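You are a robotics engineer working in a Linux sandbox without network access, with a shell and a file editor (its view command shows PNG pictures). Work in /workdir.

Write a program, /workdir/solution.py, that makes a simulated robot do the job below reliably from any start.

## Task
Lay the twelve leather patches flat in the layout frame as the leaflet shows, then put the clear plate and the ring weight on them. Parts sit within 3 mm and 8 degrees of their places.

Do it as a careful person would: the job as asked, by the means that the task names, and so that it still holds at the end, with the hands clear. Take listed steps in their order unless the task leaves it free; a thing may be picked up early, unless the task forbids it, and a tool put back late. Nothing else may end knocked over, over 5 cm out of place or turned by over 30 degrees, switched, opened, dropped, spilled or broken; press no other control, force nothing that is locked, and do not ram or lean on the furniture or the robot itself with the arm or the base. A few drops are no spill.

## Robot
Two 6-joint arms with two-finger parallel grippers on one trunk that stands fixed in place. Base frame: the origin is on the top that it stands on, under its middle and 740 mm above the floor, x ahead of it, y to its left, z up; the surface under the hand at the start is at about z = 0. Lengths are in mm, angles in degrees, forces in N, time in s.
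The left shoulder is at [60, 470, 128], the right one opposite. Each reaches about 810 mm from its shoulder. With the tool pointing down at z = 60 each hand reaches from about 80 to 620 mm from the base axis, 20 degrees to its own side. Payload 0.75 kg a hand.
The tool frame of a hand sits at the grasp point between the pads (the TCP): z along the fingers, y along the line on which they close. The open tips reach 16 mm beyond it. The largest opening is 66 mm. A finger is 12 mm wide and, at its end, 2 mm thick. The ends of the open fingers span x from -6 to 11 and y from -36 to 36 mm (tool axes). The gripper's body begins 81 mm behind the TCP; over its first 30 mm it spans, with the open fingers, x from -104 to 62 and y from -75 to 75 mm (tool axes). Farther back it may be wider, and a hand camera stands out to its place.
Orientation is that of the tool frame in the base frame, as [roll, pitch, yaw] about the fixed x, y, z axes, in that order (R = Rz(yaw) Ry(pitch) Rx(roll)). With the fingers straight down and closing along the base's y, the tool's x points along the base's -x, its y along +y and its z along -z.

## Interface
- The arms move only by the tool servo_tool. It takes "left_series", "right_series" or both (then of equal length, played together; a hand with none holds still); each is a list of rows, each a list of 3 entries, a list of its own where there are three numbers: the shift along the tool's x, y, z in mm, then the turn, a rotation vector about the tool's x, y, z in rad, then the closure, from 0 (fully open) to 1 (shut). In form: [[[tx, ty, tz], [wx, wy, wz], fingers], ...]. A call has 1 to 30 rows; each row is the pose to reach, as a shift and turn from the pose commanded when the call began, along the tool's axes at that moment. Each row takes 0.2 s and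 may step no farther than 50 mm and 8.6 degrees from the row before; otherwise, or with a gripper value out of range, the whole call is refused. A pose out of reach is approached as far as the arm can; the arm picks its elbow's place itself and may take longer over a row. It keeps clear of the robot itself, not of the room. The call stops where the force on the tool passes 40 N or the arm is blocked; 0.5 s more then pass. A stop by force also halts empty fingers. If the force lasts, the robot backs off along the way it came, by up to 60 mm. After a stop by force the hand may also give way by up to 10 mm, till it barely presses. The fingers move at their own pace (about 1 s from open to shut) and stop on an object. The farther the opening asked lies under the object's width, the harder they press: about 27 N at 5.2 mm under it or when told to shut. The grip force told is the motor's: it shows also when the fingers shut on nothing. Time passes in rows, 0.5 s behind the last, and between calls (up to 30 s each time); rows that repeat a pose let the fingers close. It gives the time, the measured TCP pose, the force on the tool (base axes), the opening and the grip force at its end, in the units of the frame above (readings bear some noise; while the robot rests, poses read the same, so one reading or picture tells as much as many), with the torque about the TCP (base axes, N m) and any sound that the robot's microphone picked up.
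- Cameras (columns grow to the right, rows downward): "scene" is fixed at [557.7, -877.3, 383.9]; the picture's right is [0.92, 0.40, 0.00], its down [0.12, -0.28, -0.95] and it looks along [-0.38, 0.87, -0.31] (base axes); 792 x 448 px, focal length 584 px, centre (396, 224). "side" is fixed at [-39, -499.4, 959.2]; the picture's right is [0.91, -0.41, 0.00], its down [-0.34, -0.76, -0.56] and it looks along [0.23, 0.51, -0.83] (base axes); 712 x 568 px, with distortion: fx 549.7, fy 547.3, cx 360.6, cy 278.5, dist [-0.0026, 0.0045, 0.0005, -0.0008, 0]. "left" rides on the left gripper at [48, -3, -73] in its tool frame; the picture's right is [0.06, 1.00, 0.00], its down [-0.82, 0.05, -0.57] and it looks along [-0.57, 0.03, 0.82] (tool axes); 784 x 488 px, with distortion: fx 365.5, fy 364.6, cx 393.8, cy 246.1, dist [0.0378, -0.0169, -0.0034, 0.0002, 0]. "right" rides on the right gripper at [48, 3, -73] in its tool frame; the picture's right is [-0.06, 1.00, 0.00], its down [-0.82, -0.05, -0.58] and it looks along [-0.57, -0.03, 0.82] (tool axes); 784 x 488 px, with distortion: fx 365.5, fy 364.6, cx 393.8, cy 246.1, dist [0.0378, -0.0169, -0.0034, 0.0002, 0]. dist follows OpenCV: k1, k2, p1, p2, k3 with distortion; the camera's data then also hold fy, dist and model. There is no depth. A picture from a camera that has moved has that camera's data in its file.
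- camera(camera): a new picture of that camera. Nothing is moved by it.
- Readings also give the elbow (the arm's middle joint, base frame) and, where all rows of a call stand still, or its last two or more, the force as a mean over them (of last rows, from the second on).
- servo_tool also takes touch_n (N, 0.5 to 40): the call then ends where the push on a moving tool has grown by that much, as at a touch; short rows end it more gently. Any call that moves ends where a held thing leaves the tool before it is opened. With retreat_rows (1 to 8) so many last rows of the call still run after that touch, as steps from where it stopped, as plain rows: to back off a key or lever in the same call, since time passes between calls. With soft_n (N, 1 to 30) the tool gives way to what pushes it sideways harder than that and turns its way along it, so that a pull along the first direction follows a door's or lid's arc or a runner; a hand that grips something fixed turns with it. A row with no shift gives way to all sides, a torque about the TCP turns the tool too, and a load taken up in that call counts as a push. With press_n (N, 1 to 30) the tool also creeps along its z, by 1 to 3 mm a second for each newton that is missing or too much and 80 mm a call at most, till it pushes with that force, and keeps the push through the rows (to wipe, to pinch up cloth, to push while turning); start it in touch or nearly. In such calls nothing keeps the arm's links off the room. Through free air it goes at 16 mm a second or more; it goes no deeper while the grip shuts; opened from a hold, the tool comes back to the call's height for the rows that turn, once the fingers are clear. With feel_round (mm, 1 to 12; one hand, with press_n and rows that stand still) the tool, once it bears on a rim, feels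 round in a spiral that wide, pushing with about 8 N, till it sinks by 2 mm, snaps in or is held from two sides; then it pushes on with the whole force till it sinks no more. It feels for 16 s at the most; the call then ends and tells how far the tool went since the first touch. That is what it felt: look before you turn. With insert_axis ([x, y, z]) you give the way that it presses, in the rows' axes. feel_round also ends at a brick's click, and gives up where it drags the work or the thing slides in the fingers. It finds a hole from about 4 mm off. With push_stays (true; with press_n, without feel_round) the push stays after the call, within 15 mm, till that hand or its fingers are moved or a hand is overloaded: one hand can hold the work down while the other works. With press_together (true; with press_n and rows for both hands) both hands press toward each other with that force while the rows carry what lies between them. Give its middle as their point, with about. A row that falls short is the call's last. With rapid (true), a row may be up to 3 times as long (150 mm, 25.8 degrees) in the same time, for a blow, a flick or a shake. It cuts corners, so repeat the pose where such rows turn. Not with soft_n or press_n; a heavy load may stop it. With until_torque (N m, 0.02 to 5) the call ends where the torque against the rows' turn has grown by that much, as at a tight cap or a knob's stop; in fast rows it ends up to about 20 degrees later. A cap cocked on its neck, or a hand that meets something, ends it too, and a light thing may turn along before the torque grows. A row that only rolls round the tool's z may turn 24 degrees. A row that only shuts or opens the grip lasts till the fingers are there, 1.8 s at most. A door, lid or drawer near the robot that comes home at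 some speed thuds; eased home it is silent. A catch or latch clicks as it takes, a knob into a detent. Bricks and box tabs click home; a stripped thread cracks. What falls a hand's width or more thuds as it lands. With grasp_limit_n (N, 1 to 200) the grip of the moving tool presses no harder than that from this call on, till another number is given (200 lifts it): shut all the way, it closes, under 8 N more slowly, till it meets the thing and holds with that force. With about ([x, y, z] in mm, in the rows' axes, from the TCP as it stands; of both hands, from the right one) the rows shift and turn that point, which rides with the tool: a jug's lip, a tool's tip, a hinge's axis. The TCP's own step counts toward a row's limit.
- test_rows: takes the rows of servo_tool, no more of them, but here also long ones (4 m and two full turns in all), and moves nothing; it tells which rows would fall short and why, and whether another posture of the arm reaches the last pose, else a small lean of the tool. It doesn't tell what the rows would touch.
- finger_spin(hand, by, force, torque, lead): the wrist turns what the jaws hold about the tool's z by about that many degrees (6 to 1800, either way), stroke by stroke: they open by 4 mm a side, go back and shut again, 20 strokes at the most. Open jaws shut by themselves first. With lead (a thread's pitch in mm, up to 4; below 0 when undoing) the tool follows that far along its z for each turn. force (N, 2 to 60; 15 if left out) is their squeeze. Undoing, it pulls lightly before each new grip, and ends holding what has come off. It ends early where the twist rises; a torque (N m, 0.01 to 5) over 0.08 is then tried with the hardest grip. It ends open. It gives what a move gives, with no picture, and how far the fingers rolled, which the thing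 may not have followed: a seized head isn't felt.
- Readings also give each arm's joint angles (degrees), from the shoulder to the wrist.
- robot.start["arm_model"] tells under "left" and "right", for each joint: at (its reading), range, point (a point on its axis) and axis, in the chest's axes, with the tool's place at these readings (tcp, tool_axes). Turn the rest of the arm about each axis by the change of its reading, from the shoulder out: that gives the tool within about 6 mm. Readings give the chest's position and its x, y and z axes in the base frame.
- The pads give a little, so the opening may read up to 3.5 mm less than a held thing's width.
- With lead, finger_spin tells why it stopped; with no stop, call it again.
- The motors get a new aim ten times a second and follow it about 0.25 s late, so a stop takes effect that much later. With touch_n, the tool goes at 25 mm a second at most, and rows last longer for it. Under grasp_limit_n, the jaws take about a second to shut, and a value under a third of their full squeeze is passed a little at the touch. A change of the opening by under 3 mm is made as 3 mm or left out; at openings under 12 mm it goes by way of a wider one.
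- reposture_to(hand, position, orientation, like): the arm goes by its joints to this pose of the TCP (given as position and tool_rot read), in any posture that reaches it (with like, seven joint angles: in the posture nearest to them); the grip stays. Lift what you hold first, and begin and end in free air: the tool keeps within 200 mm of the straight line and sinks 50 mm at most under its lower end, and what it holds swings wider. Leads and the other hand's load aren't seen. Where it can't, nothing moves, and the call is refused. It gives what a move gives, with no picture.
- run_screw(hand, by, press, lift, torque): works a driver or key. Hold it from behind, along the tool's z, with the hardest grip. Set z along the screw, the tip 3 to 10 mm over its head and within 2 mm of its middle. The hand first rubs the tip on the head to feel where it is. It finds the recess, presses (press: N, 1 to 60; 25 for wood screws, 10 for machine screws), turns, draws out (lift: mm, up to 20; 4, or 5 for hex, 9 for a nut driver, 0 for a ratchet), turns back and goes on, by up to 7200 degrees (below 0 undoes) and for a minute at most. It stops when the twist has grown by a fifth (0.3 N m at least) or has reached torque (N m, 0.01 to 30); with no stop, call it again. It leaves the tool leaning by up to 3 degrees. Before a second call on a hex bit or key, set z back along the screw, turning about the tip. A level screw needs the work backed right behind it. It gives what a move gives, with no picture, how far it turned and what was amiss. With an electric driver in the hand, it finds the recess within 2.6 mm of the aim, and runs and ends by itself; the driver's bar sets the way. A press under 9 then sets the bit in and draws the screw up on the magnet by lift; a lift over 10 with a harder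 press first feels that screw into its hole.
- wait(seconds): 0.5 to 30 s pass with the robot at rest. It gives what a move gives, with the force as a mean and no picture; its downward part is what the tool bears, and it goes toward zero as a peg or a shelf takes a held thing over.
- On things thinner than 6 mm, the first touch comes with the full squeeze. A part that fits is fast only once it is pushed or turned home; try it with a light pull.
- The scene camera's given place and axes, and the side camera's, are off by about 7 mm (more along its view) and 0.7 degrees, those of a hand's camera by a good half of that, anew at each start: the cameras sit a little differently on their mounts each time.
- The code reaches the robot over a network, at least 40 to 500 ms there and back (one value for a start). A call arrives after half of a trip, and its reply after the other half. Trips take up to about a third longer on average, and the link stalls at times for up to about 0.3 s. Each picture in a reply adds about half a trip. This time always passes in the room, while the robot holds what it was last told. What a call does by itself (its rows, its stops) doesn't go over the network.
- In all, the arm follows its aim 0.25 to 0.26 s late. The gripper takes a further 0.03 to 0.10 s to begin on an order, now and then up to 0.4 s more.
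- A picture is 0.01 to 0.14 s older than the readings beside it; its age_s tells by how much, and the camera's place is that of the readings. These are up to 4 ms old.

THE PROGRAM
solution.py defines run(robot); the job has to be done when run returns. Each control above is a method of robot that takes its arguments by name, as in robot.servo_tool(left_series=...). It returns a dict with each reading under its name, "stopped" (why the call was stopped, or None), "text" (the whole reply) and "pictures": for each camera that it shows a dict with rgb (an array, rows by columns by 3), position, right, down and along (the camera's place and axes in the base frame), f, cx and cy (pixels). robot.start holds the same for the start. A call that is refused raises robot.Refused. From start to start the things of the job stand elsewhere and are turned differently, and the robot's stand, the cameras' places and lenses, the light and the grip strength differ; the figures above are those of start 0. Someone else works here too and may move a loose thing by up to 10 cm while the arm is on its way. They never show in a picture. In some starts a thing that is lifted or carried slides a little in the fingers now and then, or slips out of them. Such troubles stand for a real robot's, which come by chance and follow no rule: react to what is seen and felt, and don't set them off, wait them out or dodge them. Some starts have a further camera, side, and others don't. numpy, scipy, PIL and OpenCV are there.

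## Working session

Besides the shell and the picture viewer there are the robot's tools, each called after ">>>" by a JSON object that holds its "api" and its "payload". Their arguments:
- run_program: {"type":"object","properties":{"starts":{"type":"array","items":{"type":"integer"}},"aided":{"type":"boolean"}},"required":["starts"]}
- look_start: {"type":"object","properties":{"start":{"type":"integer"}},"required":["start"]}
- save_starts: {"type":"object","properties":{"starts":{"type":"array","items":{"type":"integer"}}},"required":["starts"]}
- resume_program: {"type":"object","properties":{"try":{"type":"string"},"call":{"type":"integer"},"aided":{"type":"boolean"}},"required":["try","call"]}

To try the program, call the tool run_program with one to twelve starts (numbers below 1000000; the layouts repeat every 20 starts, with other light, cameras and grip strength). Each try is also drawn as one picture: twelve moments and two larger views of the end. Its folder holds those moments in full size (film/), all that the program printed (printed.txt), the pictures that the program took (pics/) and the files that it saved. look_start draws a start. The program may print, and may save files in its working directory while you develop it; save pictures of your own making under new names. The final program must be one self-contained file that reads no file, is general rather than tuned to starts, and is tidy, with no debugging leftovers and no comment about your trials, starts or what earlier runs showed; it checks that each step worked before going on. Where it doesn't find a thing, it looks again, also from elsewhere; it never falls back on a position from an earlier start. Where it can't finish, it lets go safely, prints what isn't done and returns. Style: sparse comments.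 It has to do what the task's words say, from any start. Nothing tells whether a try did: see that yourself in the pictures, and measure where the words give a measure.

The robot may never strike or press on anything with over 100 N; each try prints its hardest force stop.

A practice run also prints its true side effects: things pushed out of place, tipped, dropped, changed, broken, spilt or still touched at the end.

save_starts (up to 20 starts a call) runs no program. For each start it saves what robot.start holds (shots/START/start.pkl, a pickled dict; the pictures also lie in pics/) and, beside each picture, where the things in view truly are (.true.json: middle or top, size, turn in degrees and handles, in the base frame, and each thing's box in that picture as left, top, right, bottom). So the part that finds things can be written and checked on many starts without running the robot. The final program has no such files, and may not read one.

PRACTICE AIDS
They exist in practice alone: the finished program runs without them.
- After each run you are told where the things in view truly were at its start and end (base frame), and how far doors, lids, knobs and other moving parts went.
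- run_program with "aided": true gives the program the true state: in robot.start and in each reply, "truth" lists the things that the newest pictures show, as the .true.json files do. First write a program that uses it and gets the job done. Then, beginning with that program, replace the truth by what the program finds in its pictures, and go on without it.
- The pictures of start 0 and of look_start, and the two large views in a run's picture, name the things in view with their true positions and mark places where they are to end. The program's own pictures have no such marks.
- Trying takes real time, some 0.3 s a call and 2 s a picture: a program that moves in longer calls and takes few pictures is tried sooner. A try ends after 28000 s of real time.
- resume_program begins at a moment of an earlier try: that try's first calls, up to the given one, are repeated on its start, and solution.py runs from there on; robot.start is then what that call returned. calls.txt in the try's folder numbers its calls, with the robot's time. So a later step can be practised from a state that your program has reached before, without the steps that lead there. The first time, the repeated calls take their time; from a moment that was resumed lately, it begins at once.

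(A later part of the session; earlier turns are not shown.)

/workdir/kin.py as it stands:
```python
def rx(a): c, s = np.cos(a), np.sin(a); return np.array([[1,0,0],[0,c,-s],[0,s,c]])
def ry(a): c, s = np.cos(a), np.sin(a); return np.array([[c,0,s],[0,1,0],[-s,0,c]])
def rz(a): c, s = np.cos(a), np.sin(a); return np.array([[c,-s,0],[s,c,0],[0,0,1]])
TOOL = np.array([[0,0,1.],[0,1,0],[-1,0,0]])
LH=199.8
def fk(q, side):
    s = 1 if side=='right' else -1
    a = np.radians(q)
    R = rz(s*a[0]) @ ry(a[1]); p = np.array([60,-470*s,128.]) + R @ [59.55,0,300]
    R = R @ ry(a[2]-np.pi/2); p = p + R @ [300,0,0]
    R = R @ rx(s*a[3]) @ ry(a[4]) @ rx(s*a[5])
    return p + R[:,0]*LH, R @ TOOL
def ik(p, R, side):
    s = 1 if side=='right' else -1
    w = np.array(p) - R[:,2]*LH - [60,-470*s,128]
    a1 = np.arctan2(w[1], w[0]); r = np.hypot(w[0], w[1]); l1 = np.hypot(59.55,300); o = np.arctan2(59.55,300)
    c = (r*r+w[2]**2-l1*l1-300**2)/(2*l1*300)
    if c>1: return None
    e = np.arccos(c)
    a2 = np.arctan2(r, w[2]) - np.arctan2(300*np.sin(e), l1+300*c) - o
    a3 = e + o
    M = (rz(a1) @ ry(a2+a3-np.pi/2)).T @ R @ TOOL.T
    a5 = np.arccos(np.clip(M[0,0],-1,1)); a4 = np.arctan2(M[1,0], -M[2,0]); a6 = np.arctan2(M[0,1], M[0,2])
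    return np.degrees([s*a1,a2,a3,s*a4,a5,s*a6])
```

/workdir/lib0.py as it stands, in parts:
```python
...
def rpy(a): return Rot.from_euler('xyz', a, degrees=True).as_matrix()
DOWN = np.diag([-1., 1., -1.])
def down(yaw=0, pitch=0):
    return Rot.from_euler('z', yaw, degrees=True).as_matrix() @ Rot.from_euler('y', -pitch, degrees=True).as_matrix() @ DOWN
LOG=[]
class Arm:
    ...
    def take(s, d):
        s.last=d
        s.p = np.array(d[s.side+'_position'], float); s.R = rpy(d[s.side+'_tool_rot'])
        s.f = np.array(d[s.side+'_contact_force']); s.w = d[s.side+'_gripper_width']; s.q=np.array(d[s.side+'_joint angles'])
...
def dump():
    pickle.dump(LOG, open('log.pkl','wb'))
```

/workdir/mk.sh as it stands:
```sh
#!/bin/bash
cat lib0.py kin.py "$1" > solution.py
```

```bash
cd /workdir; python3 -c "import matplotlib" ; cat > tmp/plot.py <<'E'
import cv2,numpy as np
COL=[(255,0,0),(0,0,255),(0,150,0),(0,140,255),(200,0,200),(150,150,0),(0,0,0)]
def panel(series,w=500,h=260,title='',dots=True,lines=True):
    im=np.full((h,w,3),255,np.uint8)
    xs=np.concatenate([np.asarray(s[0],float) for s in series]); ys=np.concatenate([np.asarray(s[1],float) for s in series])
    x0,x1,y0,y1=xs.min(),xs.max()+1e-9,ys.min(),ys.max()+1e-9
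    f=lambda x,y:(int(45+(x-x0)/(x1-x0)*(w-55)),int(h-20-(y-y0)/(y1-y0)*(h-40)))
    for y in np.linspace(y0,y1,5): cv2.line(im,f(x0,y),f(x1,y),(220,220,220)); cv2.putText(im,'%.2f'%y,(0,f(x0,y)[1]+4),0,.4,(0,0,0))
    for x in np.linspace(x0,x1,5): cv2.putText(im,'%.1f'%x,(f(x,y0)[0]-20,h-4),0,.4,(0,0,0))
    for k,s in enumerate(series):
        P=[f(a,b) for a,b in zip(*s)]
        if lines:
            for a,b in zip(P,P[1:]): cv2.line(im,a,b,COL[k%7],1,cv2.LINE_AA)
        if dots:
            for a in P: cv2.circle(im,a,2,COL[k%7],-1)
    cv2.putText(im,title,(50,14),0,.5,(0,0,0))
    return im
def grid(ps,cols,out):
    while len(ps)%cols: ps.append(np.full_like(ps[0],255))
    cv2.imwrite(out,np.vstack([np.hstack(ps[i:i+cols]) for i in range(0,len(ps),cols)]))
E
python3 - <<'E'
import pickle,numpy as np,sys
sys.path.insert(0,'/workdir/tmp'); from plot import *
R=pickle.load(open('/workdir/runs/004_start0/rec.pkl','rb'))
ps=[]
for j in range(6):
  for k in (0,72,145+72):
    r=R[k:k+72]
    c=np.array([x[2] for x in r]); m=np.array([x[3] for x in r])
    ps.append(panel([(range(72),c[:,j]-c[0,j]),(range(72),m[:,j]-c[0,j]),(range(72),m[:,j]-c[:,j])],title=f'{r[0][0]} j{j} k{k}',h=230,w=560))
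grid(ps,3,'/workdir/tmp/a.png')
E
```

```text
Traceback (most recent call last):
  File "<string>", line 1, in <module>
    import matplotlib
ModuleNotFoundError: No module named 'matplotlib'
```

View /workdir/tmp/a.png

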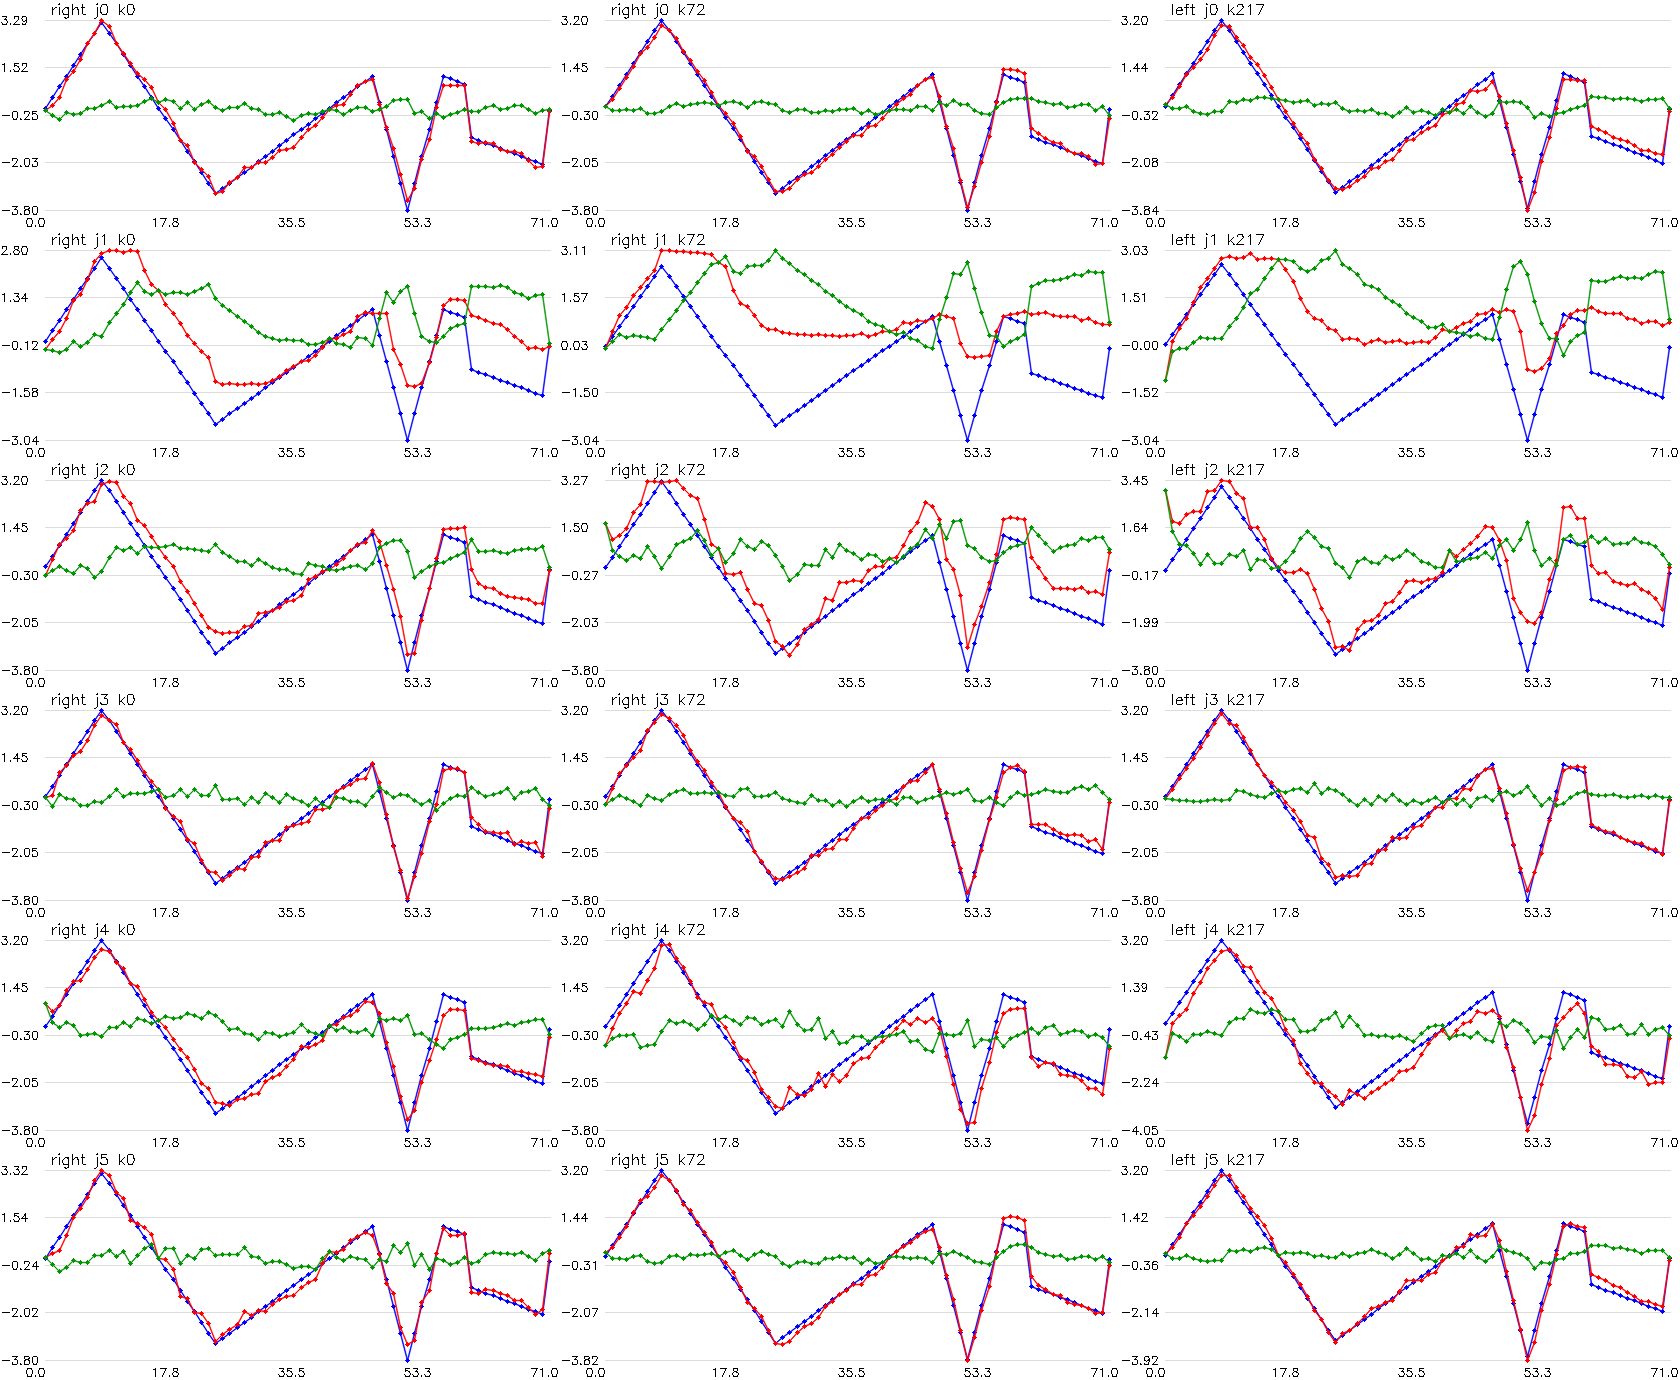

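```bash
cd /workdir; cat > e3.py <<'E'
REC=[]
def gq(A, q, tag, n=None, hold=0, **kw):
    p,R=fk(q,A.side)
    t = A.cR.T @ (p - A.cp); w = Rot.from_matrix(A.cR.T @ R).as_rotvec()
    n = n or int(max(1, np.ceil(np.linalg.norm(t)/30), np.ceil(np.degrees(np.linalg.norm(w))/7)))
    rows = [[(t*k/n).tolist(), (w*k/n).tolist(), A.g] for k in range(1, n+1)]
    rows += [rows[-1]]*hold
    d = A.r.servo_tool(**{A.side+'_series': rows},**kw)
    A.cp,A.cR=p,R; A.take(d)
    REC.append((A.side,tag,np.array(q),ik(A.p,A.R,A.side),np.delete(A.q,2),A.f,np.array(d[A.side+'_ft_torque']),d['t'],d['stopped']))
def run(robot):
    side='right'; A=Arm(robot,side)
    d=robot.reposture_to(hand=side,position=[280,-300,200],orientation=[180,0,180]); A.take(d)
    A.cp,A.cR=np.array([280,-300.,200]),DOWN
    q0=ik([280,0,140],DOWN,side); gq(A,q0,'big')
    e=np.eye(6)
    for k in range(15): gq(A,q0,'zero')
    for k in range(15): gq(A,q0,'zero5',n=5)
    for k in range(10):
        d=robot.wait(seconds=1); A.take(d); REC.append((A.side,'wait',np.array(q0),ik(A.p,A.R,A.side),np.delete(A.q,2),A.f,np.array(d[A.side+'_ft_torque']),d['t'],d['stopped']))
    q=q0.copy()
    for k in range(20): q=q+.05*e[0]; gq(A,q,'j0 .05')
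    for k in range(15): q=q+.2*e[0]; gq(A,q,'j0 .2')
    for k in range(15): q=q-.2*e[0]; gq(A,q,'j0 -.2 slow',n=5)
    for k in range(15): q=q+.2*e[0]; gq(A,q,'j0 .2 hold',hold=4)
    for k in range(15): q=q-.2*e[0]; gq(A,q,'j0 -.2 touch',touch_n=20)
    for k in range(10):
        gq(A,q-3*e[0],'x'); gq(A,q,'rep fast')
    for k in range(10):
        gq(A,q-3*e[0],'x'); gq(A,q,'rep slow',n=12)
    pickle.dump(REC,open('rec.pkl','wb'))
E
./mk.sh e3.py
```

```text
(no output)
```

>>> {"api": "run_program", "payload": {"starts": [0]}}

```text
start 0: the program ran to its end; ended at 195 s after 162 calls; force stops 0; side effects: none; picture: runs/005_start0/film.png
truly, at the start (base frame, mm): layout frame middle [256.0, -7.0, 19.0], turned -89.0 degrees; leather patch middle [201.0, -316.0, 19.0], turned -79.0 degrees; leather patch middle [195.0, 213.0, 19.0], turned -104.0 degrees; leather patch middle [272.0, -314.0, 19.0], turned -82.0 degrees; leather patch middle [276.0, 299.0, 19.0], turned -98.0 degrees; leather patch middle [268.0, -226.0, 19.0], turned -73.0 degrees; leather patch middle [198.0, 387.0, 19.0], turned -101.0 degrees; leather patch middle [281.0, -398.0, 19.0], turned -83.0 degrees; leather patch middle [273.0, 215.0, 19.0], turned -81.0 degrees; leather patch middle [273.0, 386.0, 19.0], turned -106.0 degrees; leather patch middle [196.0, -231.0, 19.0], turned -80.0 degrees; leather patch middle [202.0, -402.0, 19.0], turned -91.0 degrees; leather patch middle [195.0, 303.0, 19.0], turned -82.0 degrees; pressing plate middle [397.0, 296.0, 51.0], turned -92.0 degrees; ring weight middle [424.0, 11.0, 16.0], turned 12.0 degrees; patch board middle [316.0, -312.0, 9.0], turned -87.0 degrees
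truly, at the end (base frame, mm): layout frame middle [256.0, -7.0, 19.0], turned -89.0 degrees; leather patch middle [201.0, -316.0, 19.0], turned -79.0 degrees; leather patch middle [195.0, 213.0, 19.0], turned -104.0 degrees; leather patch middle [272.0, -314.0, 19.0], turned -82.0 degrees; leather patch middle [276.0, 299.0, 19.0], turned -98.0 degrees; leather patch middle [268.0, -226.0, 19.0], turned -73.0 degrees; leather patch middle [198.0, 387.0, 19.0], turned -101.0 degrees; leather patch middle [281.0, -398.0, 19.0], turned -83.0 degrees; leather patch middle [273.0, 215.0, 19.0], turned -81.0 degrees; leather patch middle [273.0, 386.0, 19.0], turned -106.0 degrees; leather patch middle [196.0, -231.0, 19.0], turned -80.0 degrees; leather patch middle [202.0, -402.0, 19.0], turned -91.0 degrees; leather patch middle [195.0, 303.0, 19.0], turned -82.0 degrees; pressing plate middle [397.0, 296.0, 51.0], turned -92.0 degrees; ring weight middle [424.0, 11.0, 16.0], turned 12.0 degrees; patchwork leaflet middle [590.0, 0.0, 133.0], turned -90.0 degrees
```

```bash
cd /workdir; python3 - <<'E'
exec(open('/workdir/lib0.py').read()); exec(open('/workdir/kin.py').read())
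import sys,glob
sys.path.insert(0,'/workdir/tmp'); from plot import *
R=pickle.load(open(sorted(glob.glob('/workdir/runs/*/rec.pkl'))[-1],'rb'))
R=[r for r in R if r[1] not in('x',)]
c=np.array([x[2] for x in R]); m=np.array([x[3] for x in R]); n=range(len(R))
print([(i,R[i][1]) for i in n if R[i][1]!=R[i-1][1]])
ps=[panel([(n,m[:,j]-c[:,j])],title=f'j{j}',w=800,h=200) for j in range(6)]
E=np.array([fk(a,'right')[0]-fk(b,'right')[0] for a,b in zip(m,c)])
ps+=[panel([(n,E[:,j])],title='xyz'[j],w=800,h=200) for j in range(3)]
F=np.array([x[5] for x in R]); ps.append(panel([(n,F[:,j]) for j in range(3)],w=800,h=200))
grid(ps,2,'/workdir/tmp/a.png')
E
```

```text
[(0, 'big'), (1, 'zero'), (16, 'zero5'), (31, 'wait'), (41, 'j0 .05'), (61, 'j0 .2'), (76, 'j0 -.2 slow'), (91, 'j0 .2 hold'), (106, 'j0 -.2 touch'), (121, 'rep fast'), (131, 'rep slow')]
```

View /workdir/tmp/a.png

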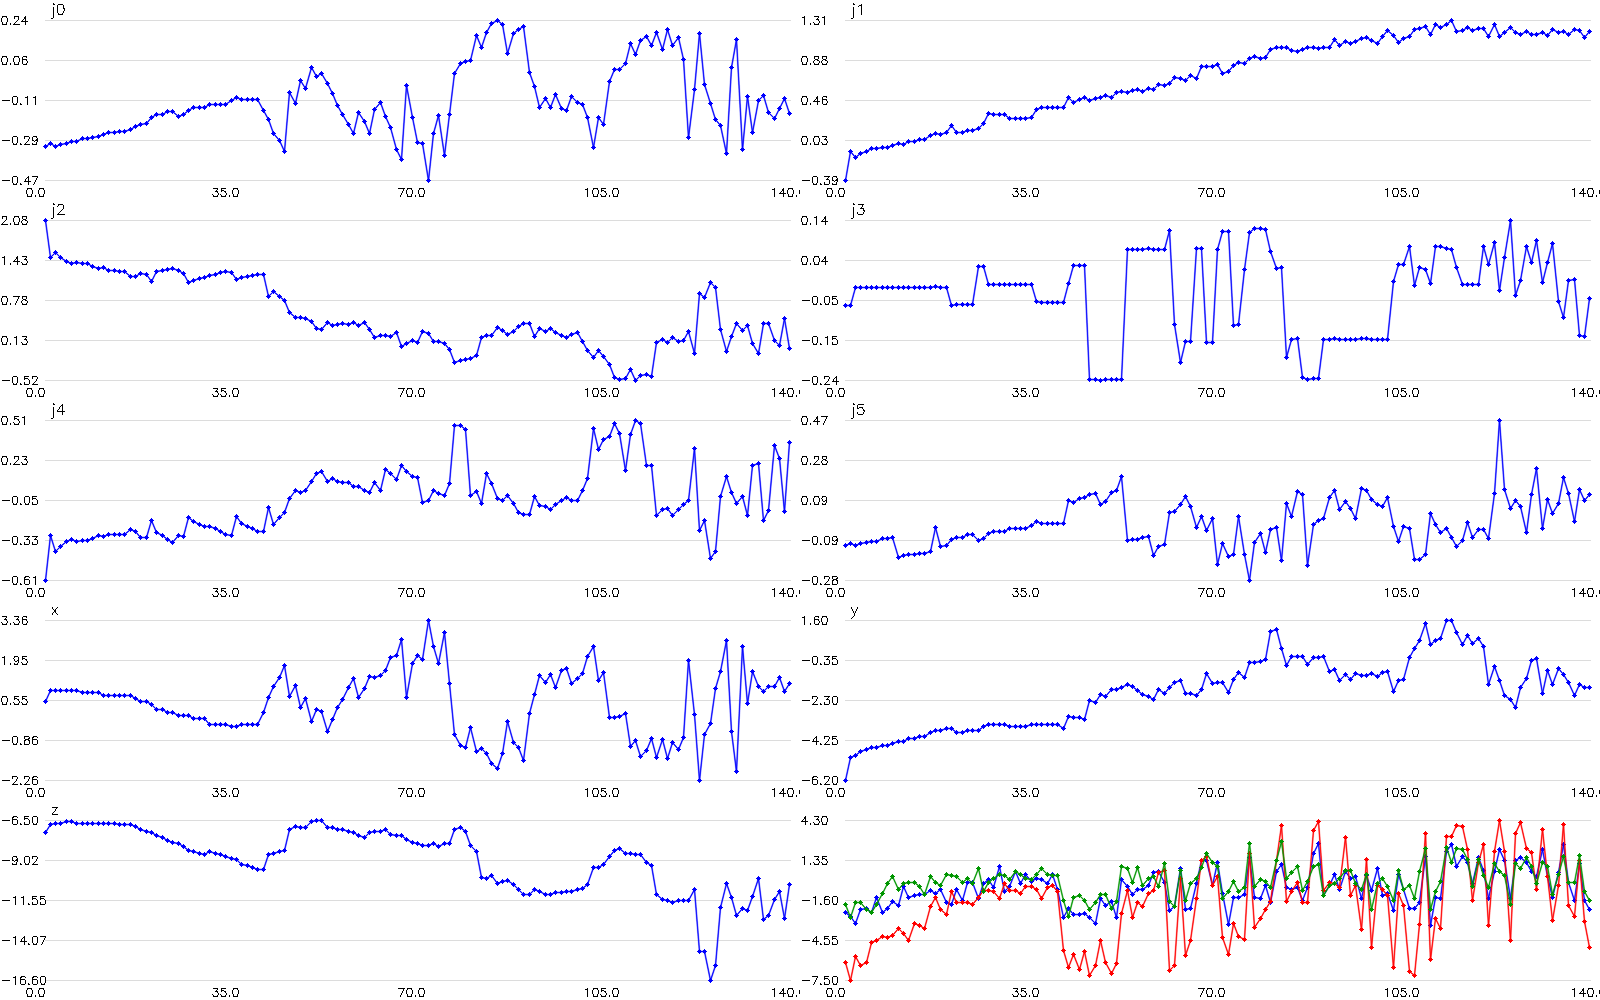

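```bash
cd /workdir; python3 - <<'E'
s=open('e3.py').read()
s=s[:s.index('def run')]+'''def run(robot):
    side='right'; A=Arm(robot,side)
    d=robot.reposture_to(hand=side,position=[280,-300,200],orientation=[180,0,180]); A.take(d)
    A.cp,A.cR=np.array([280,-300.,200]),DOWN
    q0=ik([280,0,150],DOWN,side); gq(A,q0,'big')
    v=np.array([1,1,1,1,1,1.])
    for n,h,st in ((1,0,.15),(1,1,.15),(1,3,.15),(1,8,.15),(4,0,.15),(4,4,.15),(12,0,.15),(1,0,.02),(1,3,.02)):
        gq(A,q0-5*v,'x'); q=q0-2*v; gq(A,q,'x',n=8)
        for k in range(30):
            q=q+st*v; gq(A,q,f'{n},{h},{st}',n=n,hold=h)
    pickle.dump(REC,open('rec.pkl','wb'))
'''
open('e3.py','w').write(s)
E
./mk.sh e3.py
```

```text
(no output)
```

>>> {"api": "run_program", "payload": {"starts": [0]}}

```text
start 0: the program ran to its end; ended at 465 s after 290 calls; force stops 0; side effects: none; picture: runs/006_start0/film.png
truly, at the start (base frame, mm): layout frame middle [256.0, -7.0, 19.0], turned -89.0 degrees; leather patch middle [201.0, -316.0, 19.0], turned -79.0 degrees; leather patch middle [195.0, 213.0, 19.0], turned -104.0 degrees; leather patch middle [272.0, -314.0, 19.0], turned -82.0 degrees; leather patch middle [276.0, 299.0, 19.0], turned -98.0 degrees; leather patch middle [268.0, -226.0, 19.0], turned -73.0 degrees; leather patch middle [198.0, 387.0, 19.0], turned -101.0 degrees; leather patch middle [281.0, -398.0, 19.0], turned -83.0 degrees; leather patch middle [273.0, 215.0, 19.0], turned -81.0 degrees; leather patch middle [273.0, 386.0, 19.0], turned -106.0 degrees; leather patch middle [196.0, -231.0, 19.0], turned -80.0 degrees; leather patch middle [202.0, -402.0, 19.0], turned -91.0 degrees; leather patch middle [195.0, 303.0, 19.0], turned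 -82.0 degrees; pressing plate middle [397.0, 296.0, 51.0], turned -92.0 degrees; ring weight middle [424.0, 11.0, 16.0], turned 12.0 degrees; patch board middle [316.0, -312.0, 9.0], turned -87.0 degrees
truly, at the end (base frame, mm): layout frame middle [256.0, -7.0, 19.0], turned -89.0 degrees; leather patch middle [201.0, -316.0, 19.0], turned -79.0 degrees; leather patch middle [195.0, 213.0, 19.0], turned -104.0 degrees; leather patch middle [272.0, -314.0, 19.0], turned -82.0 degrees; leather patch middle [276.0, 299.0, 19.0], turned -98.0 degrees; leather patch middle [268.0, -226.0, 19.0], turned -73.0 degrees; leather patch middle [198.0, 387.0, 19.0], turned -101.0 degrees; leather patch middle [281.0, -398.0, 19.0], turned -83.0 degrees; leather patch middle [273.0, 215.0, 19.0], turned -81.0 degrees; leather patch middle [273.0, 386.0, 19.0], turned -106.0 degrees; leather patch middle [196.0, -231.0, 19.0], turned -80.0 degrees; leather patch middle [202.0, -402.0, 19.0], turned -91.0 degrees; leather patch middle [195.0, 303.0, 19.0], turned -82.0 degrees; pressing plate middle [397.0, 296.0, 51.0], turned -92.0 degrees; ring weight middle [424.0, 11.0, 16.0], turned 12.0 degrees; patchwork leaflet middle [590.0, 0.0, 133.0], turned -90.0 degrees
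```

```bash
cd /workdir; python3 - <<'E'
exec(open('/workdir/lib0.py').read()); exec(open('/workdir/kin.py').read())
import sys,glob
sys.path.insert(0,'/workdir/tmp'); from plot import *
R=pickle.load(open(sorted(glob.glob('/workdir/runs/*/rec.pkl'))[-1],'rb'))
R=[r for r in R if r[1] not in('x','big')]
c=np.array([x[2] for x in R]); m=np.array([x[3] for x in R]); n=range(len(R))
ps=[panel([(n,m[:,j]-c[:,j])],title=f'j{j}',w=800,h=200) for j in range(6)]
E=np.array([fk(a,'right')[0]-fk(b,'right')[0] for a,b in zip(m,c)])
for k in range(0,len(R),30):
    e=(m-c)[k:k+30]; print(R[k][1],e.mean(0),e.std(0),np.diff(e,axis=0).std(0),E[k:k+30].std(0),np.diff(E[k:k+30],axis=0).std(0), R[k+29][7]-R[k][7])
ps+=[panel([(n,E[:,j])],title='xyz'[j],w=800,h=200) for j in range(3)]
F=np.array([x[5] for x in R]); ps.append(panel([(n,F[:,j]) for j in range(3)],w=800,h=200))
grid(ps,2,'/workdir/tmp/a.png')
E
```

```text
1,0,0.15 [-0.18  0.41  0.05 -0.09 -0.06 -0.07] [0.07 0.22 0.3  0.11 0.23 0.08] [0.1  0.16 0.25 0.14 0.25 0.1 ] [0.52 0.62 1.07] [0.59 0.65 1.15] 22.7
1,1,0.15 [-0.16  0.52 -0.28 -0.11  0.24 -0.16] [0.08 0.16 0.24 0.11 0.19 0.13] [0.09 0.15 0.22 0.15 0.22 0.1 ] [0.7  0.78 0.92] [0.66 0.87 1.33] 28.4
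1,3,0.15 [-0.12  0.52 -0.57 -0.09  0.41 -0.15] [0.08 0.11 0.22 0.1  0.2  0.1 ] [0.08 0.11 0.18 0.14 0.19 0.1 ] [0.65 0.68 1.  ] [0.73 0.67 0.85] 39.900000000000006
1,8,0.15 [-0.13  0.66 -0.79 -0.1   0.73 -0.13] [0.07 0.16 0.23 0.11 0.19 0.08] [0.1  0.15 0.23 0.14 0.27 0.1 ] [0.65 0.63 1.05] [0.57 0.69 1.01] 69.0
4,0,0.15 [-0.18  0.76 -1.09 -0.07  0.93 -0.23] [0.07 0.14 0.24 0.1  0.19 0.12] [0.11 0.14 0.26 0.13 0.25 0.12] [0.47 0.51 0.93] [0.68 0.56 1.01] 39.89999999999998
4,4,0.15 [-0.18  0.79 -1.3  -0.04  1.13 -0.16] [0.07 0.15 0.21 0.1  0.19 0.08] [0.08 0.13 0.24 0.14 0.26 0.08] [0.55 0.46 0.91] [0.66 0.6  0.89] 63.099999999999966
12,0,0.15 [-0.15  0.98 -1.67 -0.08  1.45 -0.16] [0.06 0.17 0.24 0.11 0.21 0.08] [0.08 0.15 0.35 0.14 0.31 0.08] [0.59 0.39 1.38] [0.94 0.52 1.44] 86.30000000000001
1,0,0.02 [-0.2   1.15 -2.03 -0.03  1.6  -0.22] [0.03 0.1  0.16 0.09 0.13 0.09] [0.03 0.08 0.13 0.07 0.13 0.05] [0.31 0.24 1.1 ] [0.32 0.18 0.63] 22.5
1,3,0.02 [-0.19  1.31 -2.12  0.08  1.53 -0.15] [0.1  0.07 0.24 0.13 0.2  0.07] [0.03 0.08 0.18 0.1  0.16 0.06] [0.99 0.63 1.25] [0.48 0.29 0.84] 40.0
```

View /workdir/tmp/a.png

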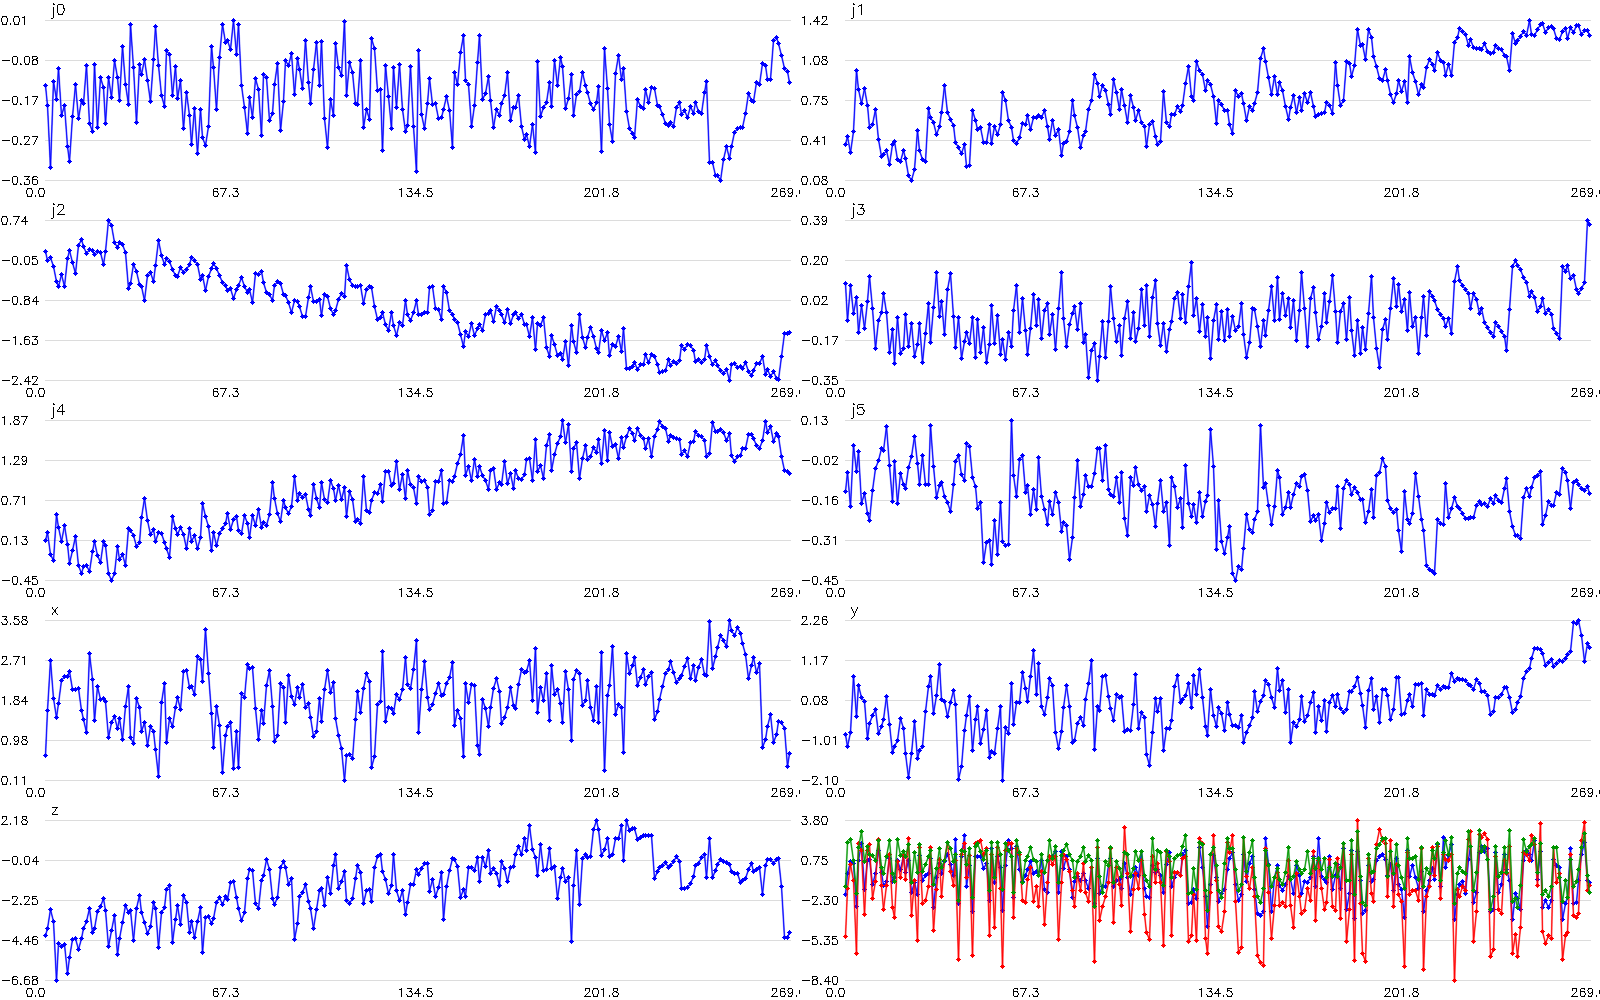

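```bash
cd /workdir; python3 - <<'E'
exec(open('/workdir/lib0.py').read()); exec(open('/workdir/kin.py').read())
import sys,glob
R=pickle.load(open(sorted(glob.glob('/workdir/runs/*/rec.pkl'))[-1],'rb'))
for mode in 'OAB':
    cp,cR=np.array([280,-300.,200]),DOWN; tp,tR=cp.copy(),cR.copy(); Rm=rpy([-179.1,-.8,179.9]); out=[]
    for r in R:
        p,Q=fk(r[2],'right'); t=cR.T@(p-cp); w=Rot.from_matrix(cR.T@Q).as_rotvec(); cp,cR=p,Q
        if mode=='O': tp,tR=p,Q
        elif mode=='A': tp=tp+Rm@t; tR=tR@Rot.from_rotvec(w).as_matrix()
        else: tp=tp+Rm@t; tR=Rot.from_rotvec(Rm@w).as_matrix()@tR
        Rm=fk(r[3],'right')[1]
        if r[1] not in('x','big'): out.append(r[3]-ik(tp,tR,'right'))
    out=np.array(out).reshape(-1,30,6); print(mode); print(out.mean(1))
E
```

```text
O
[[-0.18  0.41  0.05 -0.09 -0.06 -0.07]
 [-0.16  0.52 -0.28 -0.11  0.24 -0.16]
 [-0.12  0.52 -0.57 -0.09  0.41 -0.15]
 [-0.13  0.66 -0.79 -0.1   0.73 -0.13]
 [-0.18  0.76 -1.09 -0.07  0.93 -0.23]
 [-0.18  0.79 -1.3  -0.04  1.13 -0.16]
 [-0.15  0.98 -1.67 -0.08  1.45 -0.16]
 [-0.2   1.15 -2.03 -0.03  1.6  -0.22]
 [-0.19  1.31 -2.12  0.08  1.53 -0.15]]
A
[[ -0.18   1.21  -2.1   -0.09   1.3   -0.07]
 [ -0.22   2.22  -3.71  -0.11   1.97  -0.22]
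 [ -0.25   2.74  -4.71  -0.09   2.33  -0.26]
 [ -0.35   3.69  -5.99  -0.1    2.9   -0.34]
 [ -0.46   4.46  -7.23  -0.07   3.37  -0.49]
 [ -0.54   5.02  -8.11  -0.04   3.7   -0.51]
 [ -0.58   5.81  -9.29  -0.08   4.23  -0.57]
 [ -0.61   6.43 -10.12   0.     4.4   -0.71]
 [ -0.7    7.21 -10.96   0.12   4.45  -0.75]]
B
[[ -0.18   1.21  -2.1   -0.09   1.29  -0.24]
 [ -0.24   2.19  -3.67  -0.06   1.92  -0.57]
 [ -0.25   2.73  -4.69  -0.08   2.3   -0.72]
 [ -0.34   3.68  -5.98  -0.13   2.89  -0.93]
 [ -0.44   4.46  -7.24  -0.12   3.37  -1.27]
 [ -0.5    5.04  -8.14  -0.13   3.73  -1.35]
 [ -0.52   5.85  -9.34  -0.22   4.29  -1.57]
 [ -0.53   6.48 -10.2   -0.21   4.48  -1.75]
 [ -0.62   7.25 -11.02  -0.07   4.53  -1.85]]
```

```bash
cd /workdir
cat > arm1.py <<'E'
REC=[]
def lever(q):
    a=np.radians(q); return 305.9*np.sin(a[1]+.196)+300*np.sin(a[1]+a[2])
def sag(q): return np.array([0,.0025*lever(q),.4,0,0,0])
def play(q): return np.array([.15,.25+.0017*lever(q),.38,.1,.22,.13])
def rotv(R): return Rot.from_matrix(R).as_rotvec()
class Arm:
    def __init__(s, robot, side):
        s.r, s.side, s.g = robot, side, 0.
        s.take(robot.start); s.qc = s.q.copy(); s.e = np.zeros(6)
    def take(s, d):
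        s.last=d
        s.p = np.array(d[s.side+'_position'], float); s.R = rpy(d[s.side+'_tool_rot'])
        s.f = np.array(d[s.side+'_contact_force']); s.w = d[s.side+'_gripper_width']
        s.q = ik(s.p,s.R,s.side)
        if s.q is None: s.q=np.delete(d[s.side+'_joint angles'],2)
    def send(s, qs, **kw):
        cp,cR=fk(s.qc,s.side); rows=[]
        for q in qs:
            p,R=fk(q,s.side); rows.append([(cR.T@(p-cp)).tolist(), rotv(cR.T@R).tolist(), s.g])
        q0,qc0=s.q,s.qc
        d=s.r.servo_tool(**{s.side+'_series': rows}, **kw); s.take(d); s.qc=np.array(qs[-1])
        if d['stopped']: print(d['stopped']); s.qc=s.q.copy()
        REC.append(dict(side=s.side,q0=q0,qc0=qc0,qs=np.array(qs),q=s.q,f=s.f,tq=d[s.side+'_ft_torque'],t=d['t'],w=s.w,stopped=d['stopped']))
        return d
    def move(s, p, R=None, g=None, step=22., **kw):
        R = s.R if R is None else R; p=np.array(p,float)
        if g is not None: s.g=g
        w=rotv(R@s.R.T); n=int(max(1,np.ceil(np.linalg.norm(p-s.p)/step),np.ceil(np.degrees(np.linalg.norm(w))/5)))
        path=[ik(s.p+(p-s.p)*k/n, Rot.from_rotvec(w*k/n).as_matrix()@s.R, s.side) for k in range(1,n+1)]
        if any(q is None or q[2]<16 or q[4]>124 for q in path): raise ValueError('reach %s'%p)
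        bias=s.q-s.qc+s.e-sag(s.q); e=s.e; prev=s.q; qs=[]
        for q in path:
            d=play(q); e=np.clip(e+(q-prev)*np.maximum(d/.05,1),-d,d); prev=q
            qs.append(q+e-sag(q)-bias)
        for k in range(0,n,30): r=s.send(qs[k:k+30],**kw)
        s.e=np.clip(e+path[-1]-s.q,-d,d)
        return r
    def go(s,p,R=None,g=None,tol=2.,it=4):
        R = s.R if R is None else R; es=[]
        for k in range(it):
            s.move(p,R,g); es.append(s.p-p)
            if np.linalg.norm(s.p-p)<tol: break
        print(s.side,p,*es)
    def pic(s, name=None, cam=None):
        d = s.r.camera(camera=cam or s.side); c=d['pictures'][cam or s.side]
        LOG.append(dict(name=name,side=s.side,pic=c,p=s.p,R=s.R,w=s.w,q=s.q,e=s.e,f=s.f,truth=d.get('truth'),t=s.last['t'])); return c
def dump():
    pickle.dump((LOG,REC), open('log.pkl','wb'))
E
cat > mk.sh <<'E'
#!/bin/bash
cat lib0.py kin.py arm1.py "$1" > solution.py
E
cat > e4.py <<'E'
def run(robot):
    T=robot.start['truth']; F=np.array(T[0]['centre']); F[2]=0
    for side,s in (('right',-1),('left',1)):
        A=Arm(robot,side)
        A.go([280,300*s,200],down())
        for (x,y,z),yaw,pit in (((-30,0,170),0,-25),((-30,0,120),0,-20),((-60,60*s,100),0,0),((-60,0,75),0,0),((-60,-50*s,75),0,0),((-20,0,75),0,0),((-20,70*s,70),0,0),((30,70*s,70),0,0),
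                ((0,0,80),-90,0),((0,0,80),-45,0),((0,0,80),45,0),((0,0,80),90,0),((0,60*s,80),-90*s,0),((0,60*s,130),-90*s,-20),((0,0,130),90*s,-20),((-50,0,130),0,0),((-120,0,80),0,0),((-120,100*s,80),0,0),((-120,200*s,80),-45*s,0),((0,200*s,100),-90*s,0),((0,300*s,140),-90*s,0)):
            try: A.go(F+[x,y,z],down(yaw,pit)); A.pic('frame')
            except ValueError as e: print(e)
        A.go(F+[-40,20*s,70],down())
        for dv in ([3,0,0],[3,0,0],[-3,0,0],[-3,0,0],[0,3,0],[0,3,0],[0,-3,0],[0,-3,0],[0,0,5],[0,0,5],[0,0,-5],[0,0,-5]):
            A.go(A.p+dv,down(),tol=1.2); A.pic('small')
        A.go([250,150*s,150],down())
        for g in (.3,.6,1): A.go(A.p,down(),g=g,it=1); A.send([A.qc]*5); A.pic('grip')
        A.g=0
        P=[t['centre'] for t in T if t['name']=='leather patch' and t['centre'][1]*s>0]
        A.go(np.mean(P,0)+[20,0,170],down(0,-25)); A.pic('board')
        for p in P:
            A.go(np.array(p)+[0,0,60],down()); A.pic('patch')
        A.go([280,330*s,200],down())
    dump()
E
./mk.sh e4.py
```

```text
(no output)
```

>>> {"api": "run_program", "payload": {"starts": [0], "aided": true}}

```text
start 0: the program ran to its end; ended at 280 s after 298 calls; force stops 1, the hardest at 46 N; side effects: none; picture: runs/007_start0/film.png
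truly, at the start (base frame, mm): layout frame middle [256.0, -7.0, 19.0], turned -89.0 degrees; leather patch middle [201.0, -316.0, 19.0], turned -79.0 degrees; leather patch middle [195.0, 213.0, 19.0], turned -104.0 degrees; leather patch middle [272.0, -314.0, 19.0], turned -82.0 degrees; leather patch middle [276.0, 299.0, 19.0], turned -98.0 degrees; leather patch middle [268.0, -226.0, 19.0], turned -73.0 degrees; leather patch middle [198.0, 387.0, 19.0], turned -101.0 degrees; leather patch middle [281.0, -398.0, 19.0], turned -83.0 degrees; leather patch middle [273.0, 215.0, 19.0], turned -81.0 degrees; leather patch middle [273.0, 386.0, 19.0], turned -106.0 degrees; leather patch middle [196.0, -231.0, 19.0], turned -80.0 degrees; leather patch middle [202.0, -402.0, 19.0], turned -91.0 degrees; leather patch middle [195.0, 303.0, 19.0], turned -82.0 degrees; pressing plate middle [397.0, 296.0, 51.0], turned -92.0 degrees; ring weight middle [424.0, 11.0, 16.0], turned 12.0 degrees; patch board middle [316.0, -312.0, 9.0], turned -87.0 degrees
truly, at the end (base frame, mm): layout frame middle [205.0, 14.0, 19.0], turned -87.0 degrees; leather patch middle [201.0, -316.0, 19.0], turned -79.0 degrees; leather patch middle [195.0, 213.0, 19.0], turned -104.0 degrees; leather patch middle [272.0, -314.0, 19.0], turned -82.0 degrees; leather patch middle [276.0, 299.0, 19.0], turned -98.0 degrees; leather patch middle [268.0, -226.0, 19.0], turned -73.0 degrees; leather patch middle [198.0, 387.0, 19.0], turned -101.0 degrees; leather patch middle [281.0, -398.0, 19.0], turned -83.0 degrees; leather patch middle [273.0, 215.0, 19.0], turned -81.0 degrees; leather patch middle [273.0, 386.0, 19.0], turned -106.0 degrees; leather patch middle [196.0, -231.0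, 19.0], turned -80.0 degrees; leather patch middle [202.0, -402.0, 19.0], turned -91.0 degrees; leather patch middle [195.0, 303.0, 19.0], turned -82.0 degrees; pressing plate middle [397.0, 296.0, 51.0], turned -92.0 degrees; ring weight middle [424.0, 11.0, 16.0], turned 12.0 degrees; patch board middle [316.0, -312.0, 9.0], turned -87.0 degrees
] [  8.2 -51.2   2.1]
left [256.  53. 130.] [ 10.1 -50.2 -47.4] [ 14.6 -48.4 -47.2] [ 16.3 -47.4 -46.7] [ 19.7 -45.  -49.6]
stopped in row 6 (left hand): the force on the tool passed its limit at 46 N (the readings are from after the stop); the commanded pose is now the measured one
left [256.  -7. 130.] [ 25.   40.2 -93.8] [ 37.7  44.7 -87.7] [ -3.5  -1.5 -11.2] [-0.8  1.  -3.4]
left [206.  -7. 130.] [ 1.2 -0.4  0.8]
left [136.  -7.  80.] [0.9 0.9 1.8] [ 0.3 -0.4 -0.3]
left [136.  93.  80.] [-1.9 -5.  -2.7] [-1.5 -0.3  1. ]
left [136. 193.  80.] [-2.2  2.4 -0.8] [-0.7  3.4 -0.7] [ 0.9 -0.6  0.5]
left [256. 193. 100.] [-2.3  4.2 -0.4] [ 1.9  1.3 -0.4] [ 0.7  0.  -0.2]
left [256. 293. 140.] [ 0.7 -0.1 -1.3]
left [216.  13.  70.] [ 2.3 -1.1  3.8] [-0.1 -3.2  2.1] [ 0.6 -0.3 -1.2]
left [219.6  12.7  68.8] [-1.   0.8 -2.4] [-0.8  0.8 -1.2] [-0.1  0.1 -0.2]
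left [222.5  12.8  68.6] [0.9 0.6 0.1]
left [220.4  13.4  68.7] [1.8 1.4 0.9] [-0.9  0.7 -0.1]
left [216.5  14.1  68.6] [ 0.2 -0.5  0.1]
left [216.7  16.6  68.7] [-0.8  0.6 -0.7] [ 0.5  1.  -0.8] [0.  0.8 0.3]
left [216.7  20.4  69. ] [-0.7  0.   0.6]
left [216.   17.4  69.6] [ 1.1 -0.1  1.5] [-0.6 -0.6  0.5]
left [215.4  13.8  70.1] [-1.4  0.6 -0.5] [-1.7 -1.3  0.2] [-1.3  0.1 -0.8] [-0.4  0.3 -0.3]
left [215.   14.1  74.8] [0.5 0.3 0.6]
left [215.5  14.4  80.4] [0.4 0.4 0.1]
left [215.9  14.8  75.5] [ 0.3 -0.4  3.1] [ 0.4 -0.3 -0.5]
left [216.3  14.5  70. ] [ 0.3 -0.1 -1.3] [-0.7  0.1  0.1]
left [250, 150, 150] [-0.1  0.7 -4.1] [-1.7  2.5 -3.1] [ 0.4 -0.7  2.6] [1.  0.4 1.4]
left [251.  150.4 151.4] [-0.1  0.  -0.7]
left [250.9 150.8 149.4] [-0.2  0.2 -0.3]
left [250.7 151.2 149.2] [-0.8  0.   0.8]
left [255.  300.5 189. ] [-0.9  2.  -1.7] [-1.1  2.9 -1.6] [-0.1 -0.7  0.7]
left [195. 213.  79.] [-0.9 -6.9  5.7] [-2.1 -1.4 -0.6] [-0.3 -0.3 -1.4]
left [276. 299.  79.] [-4.2  1.5 -2.5] [ 1.1  0.5 -0.7]
stopped in row 1 (left hand): the arm was blocked (upper arm on something outside); the commanded pose is now the measured one
stopped in row 1 (left hand): the arm was blocked (upper arm on something outside); the commanded pose is now the measured one
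left [198. 387.  79.] [ 1.6  0.9 -2.3] [-1.4  4.3 -5.6] [-0.2  3.1 -4.2] [ 0.   3.2 -4.1]
left [273. 215.  79.] [-2.3  3.3 -7.1] [-0.1 -0.4 -3.9] [ 1.  -0.6  0.6]
left [273. 386.  79.] [-0.2 -3.3  0.2] [-0.5  1.7  0.3]
left [195. 303.  79.] [ 1.7  4.6 -0.4] [-0.1  0.3  0.5]
left [280, 330, 200] [-0.7 -2.2 -1.4] [ 1.7 -1.   1.5] [ 1.4 -0.8  2.1] [-0.9  1.2  0.4]
```

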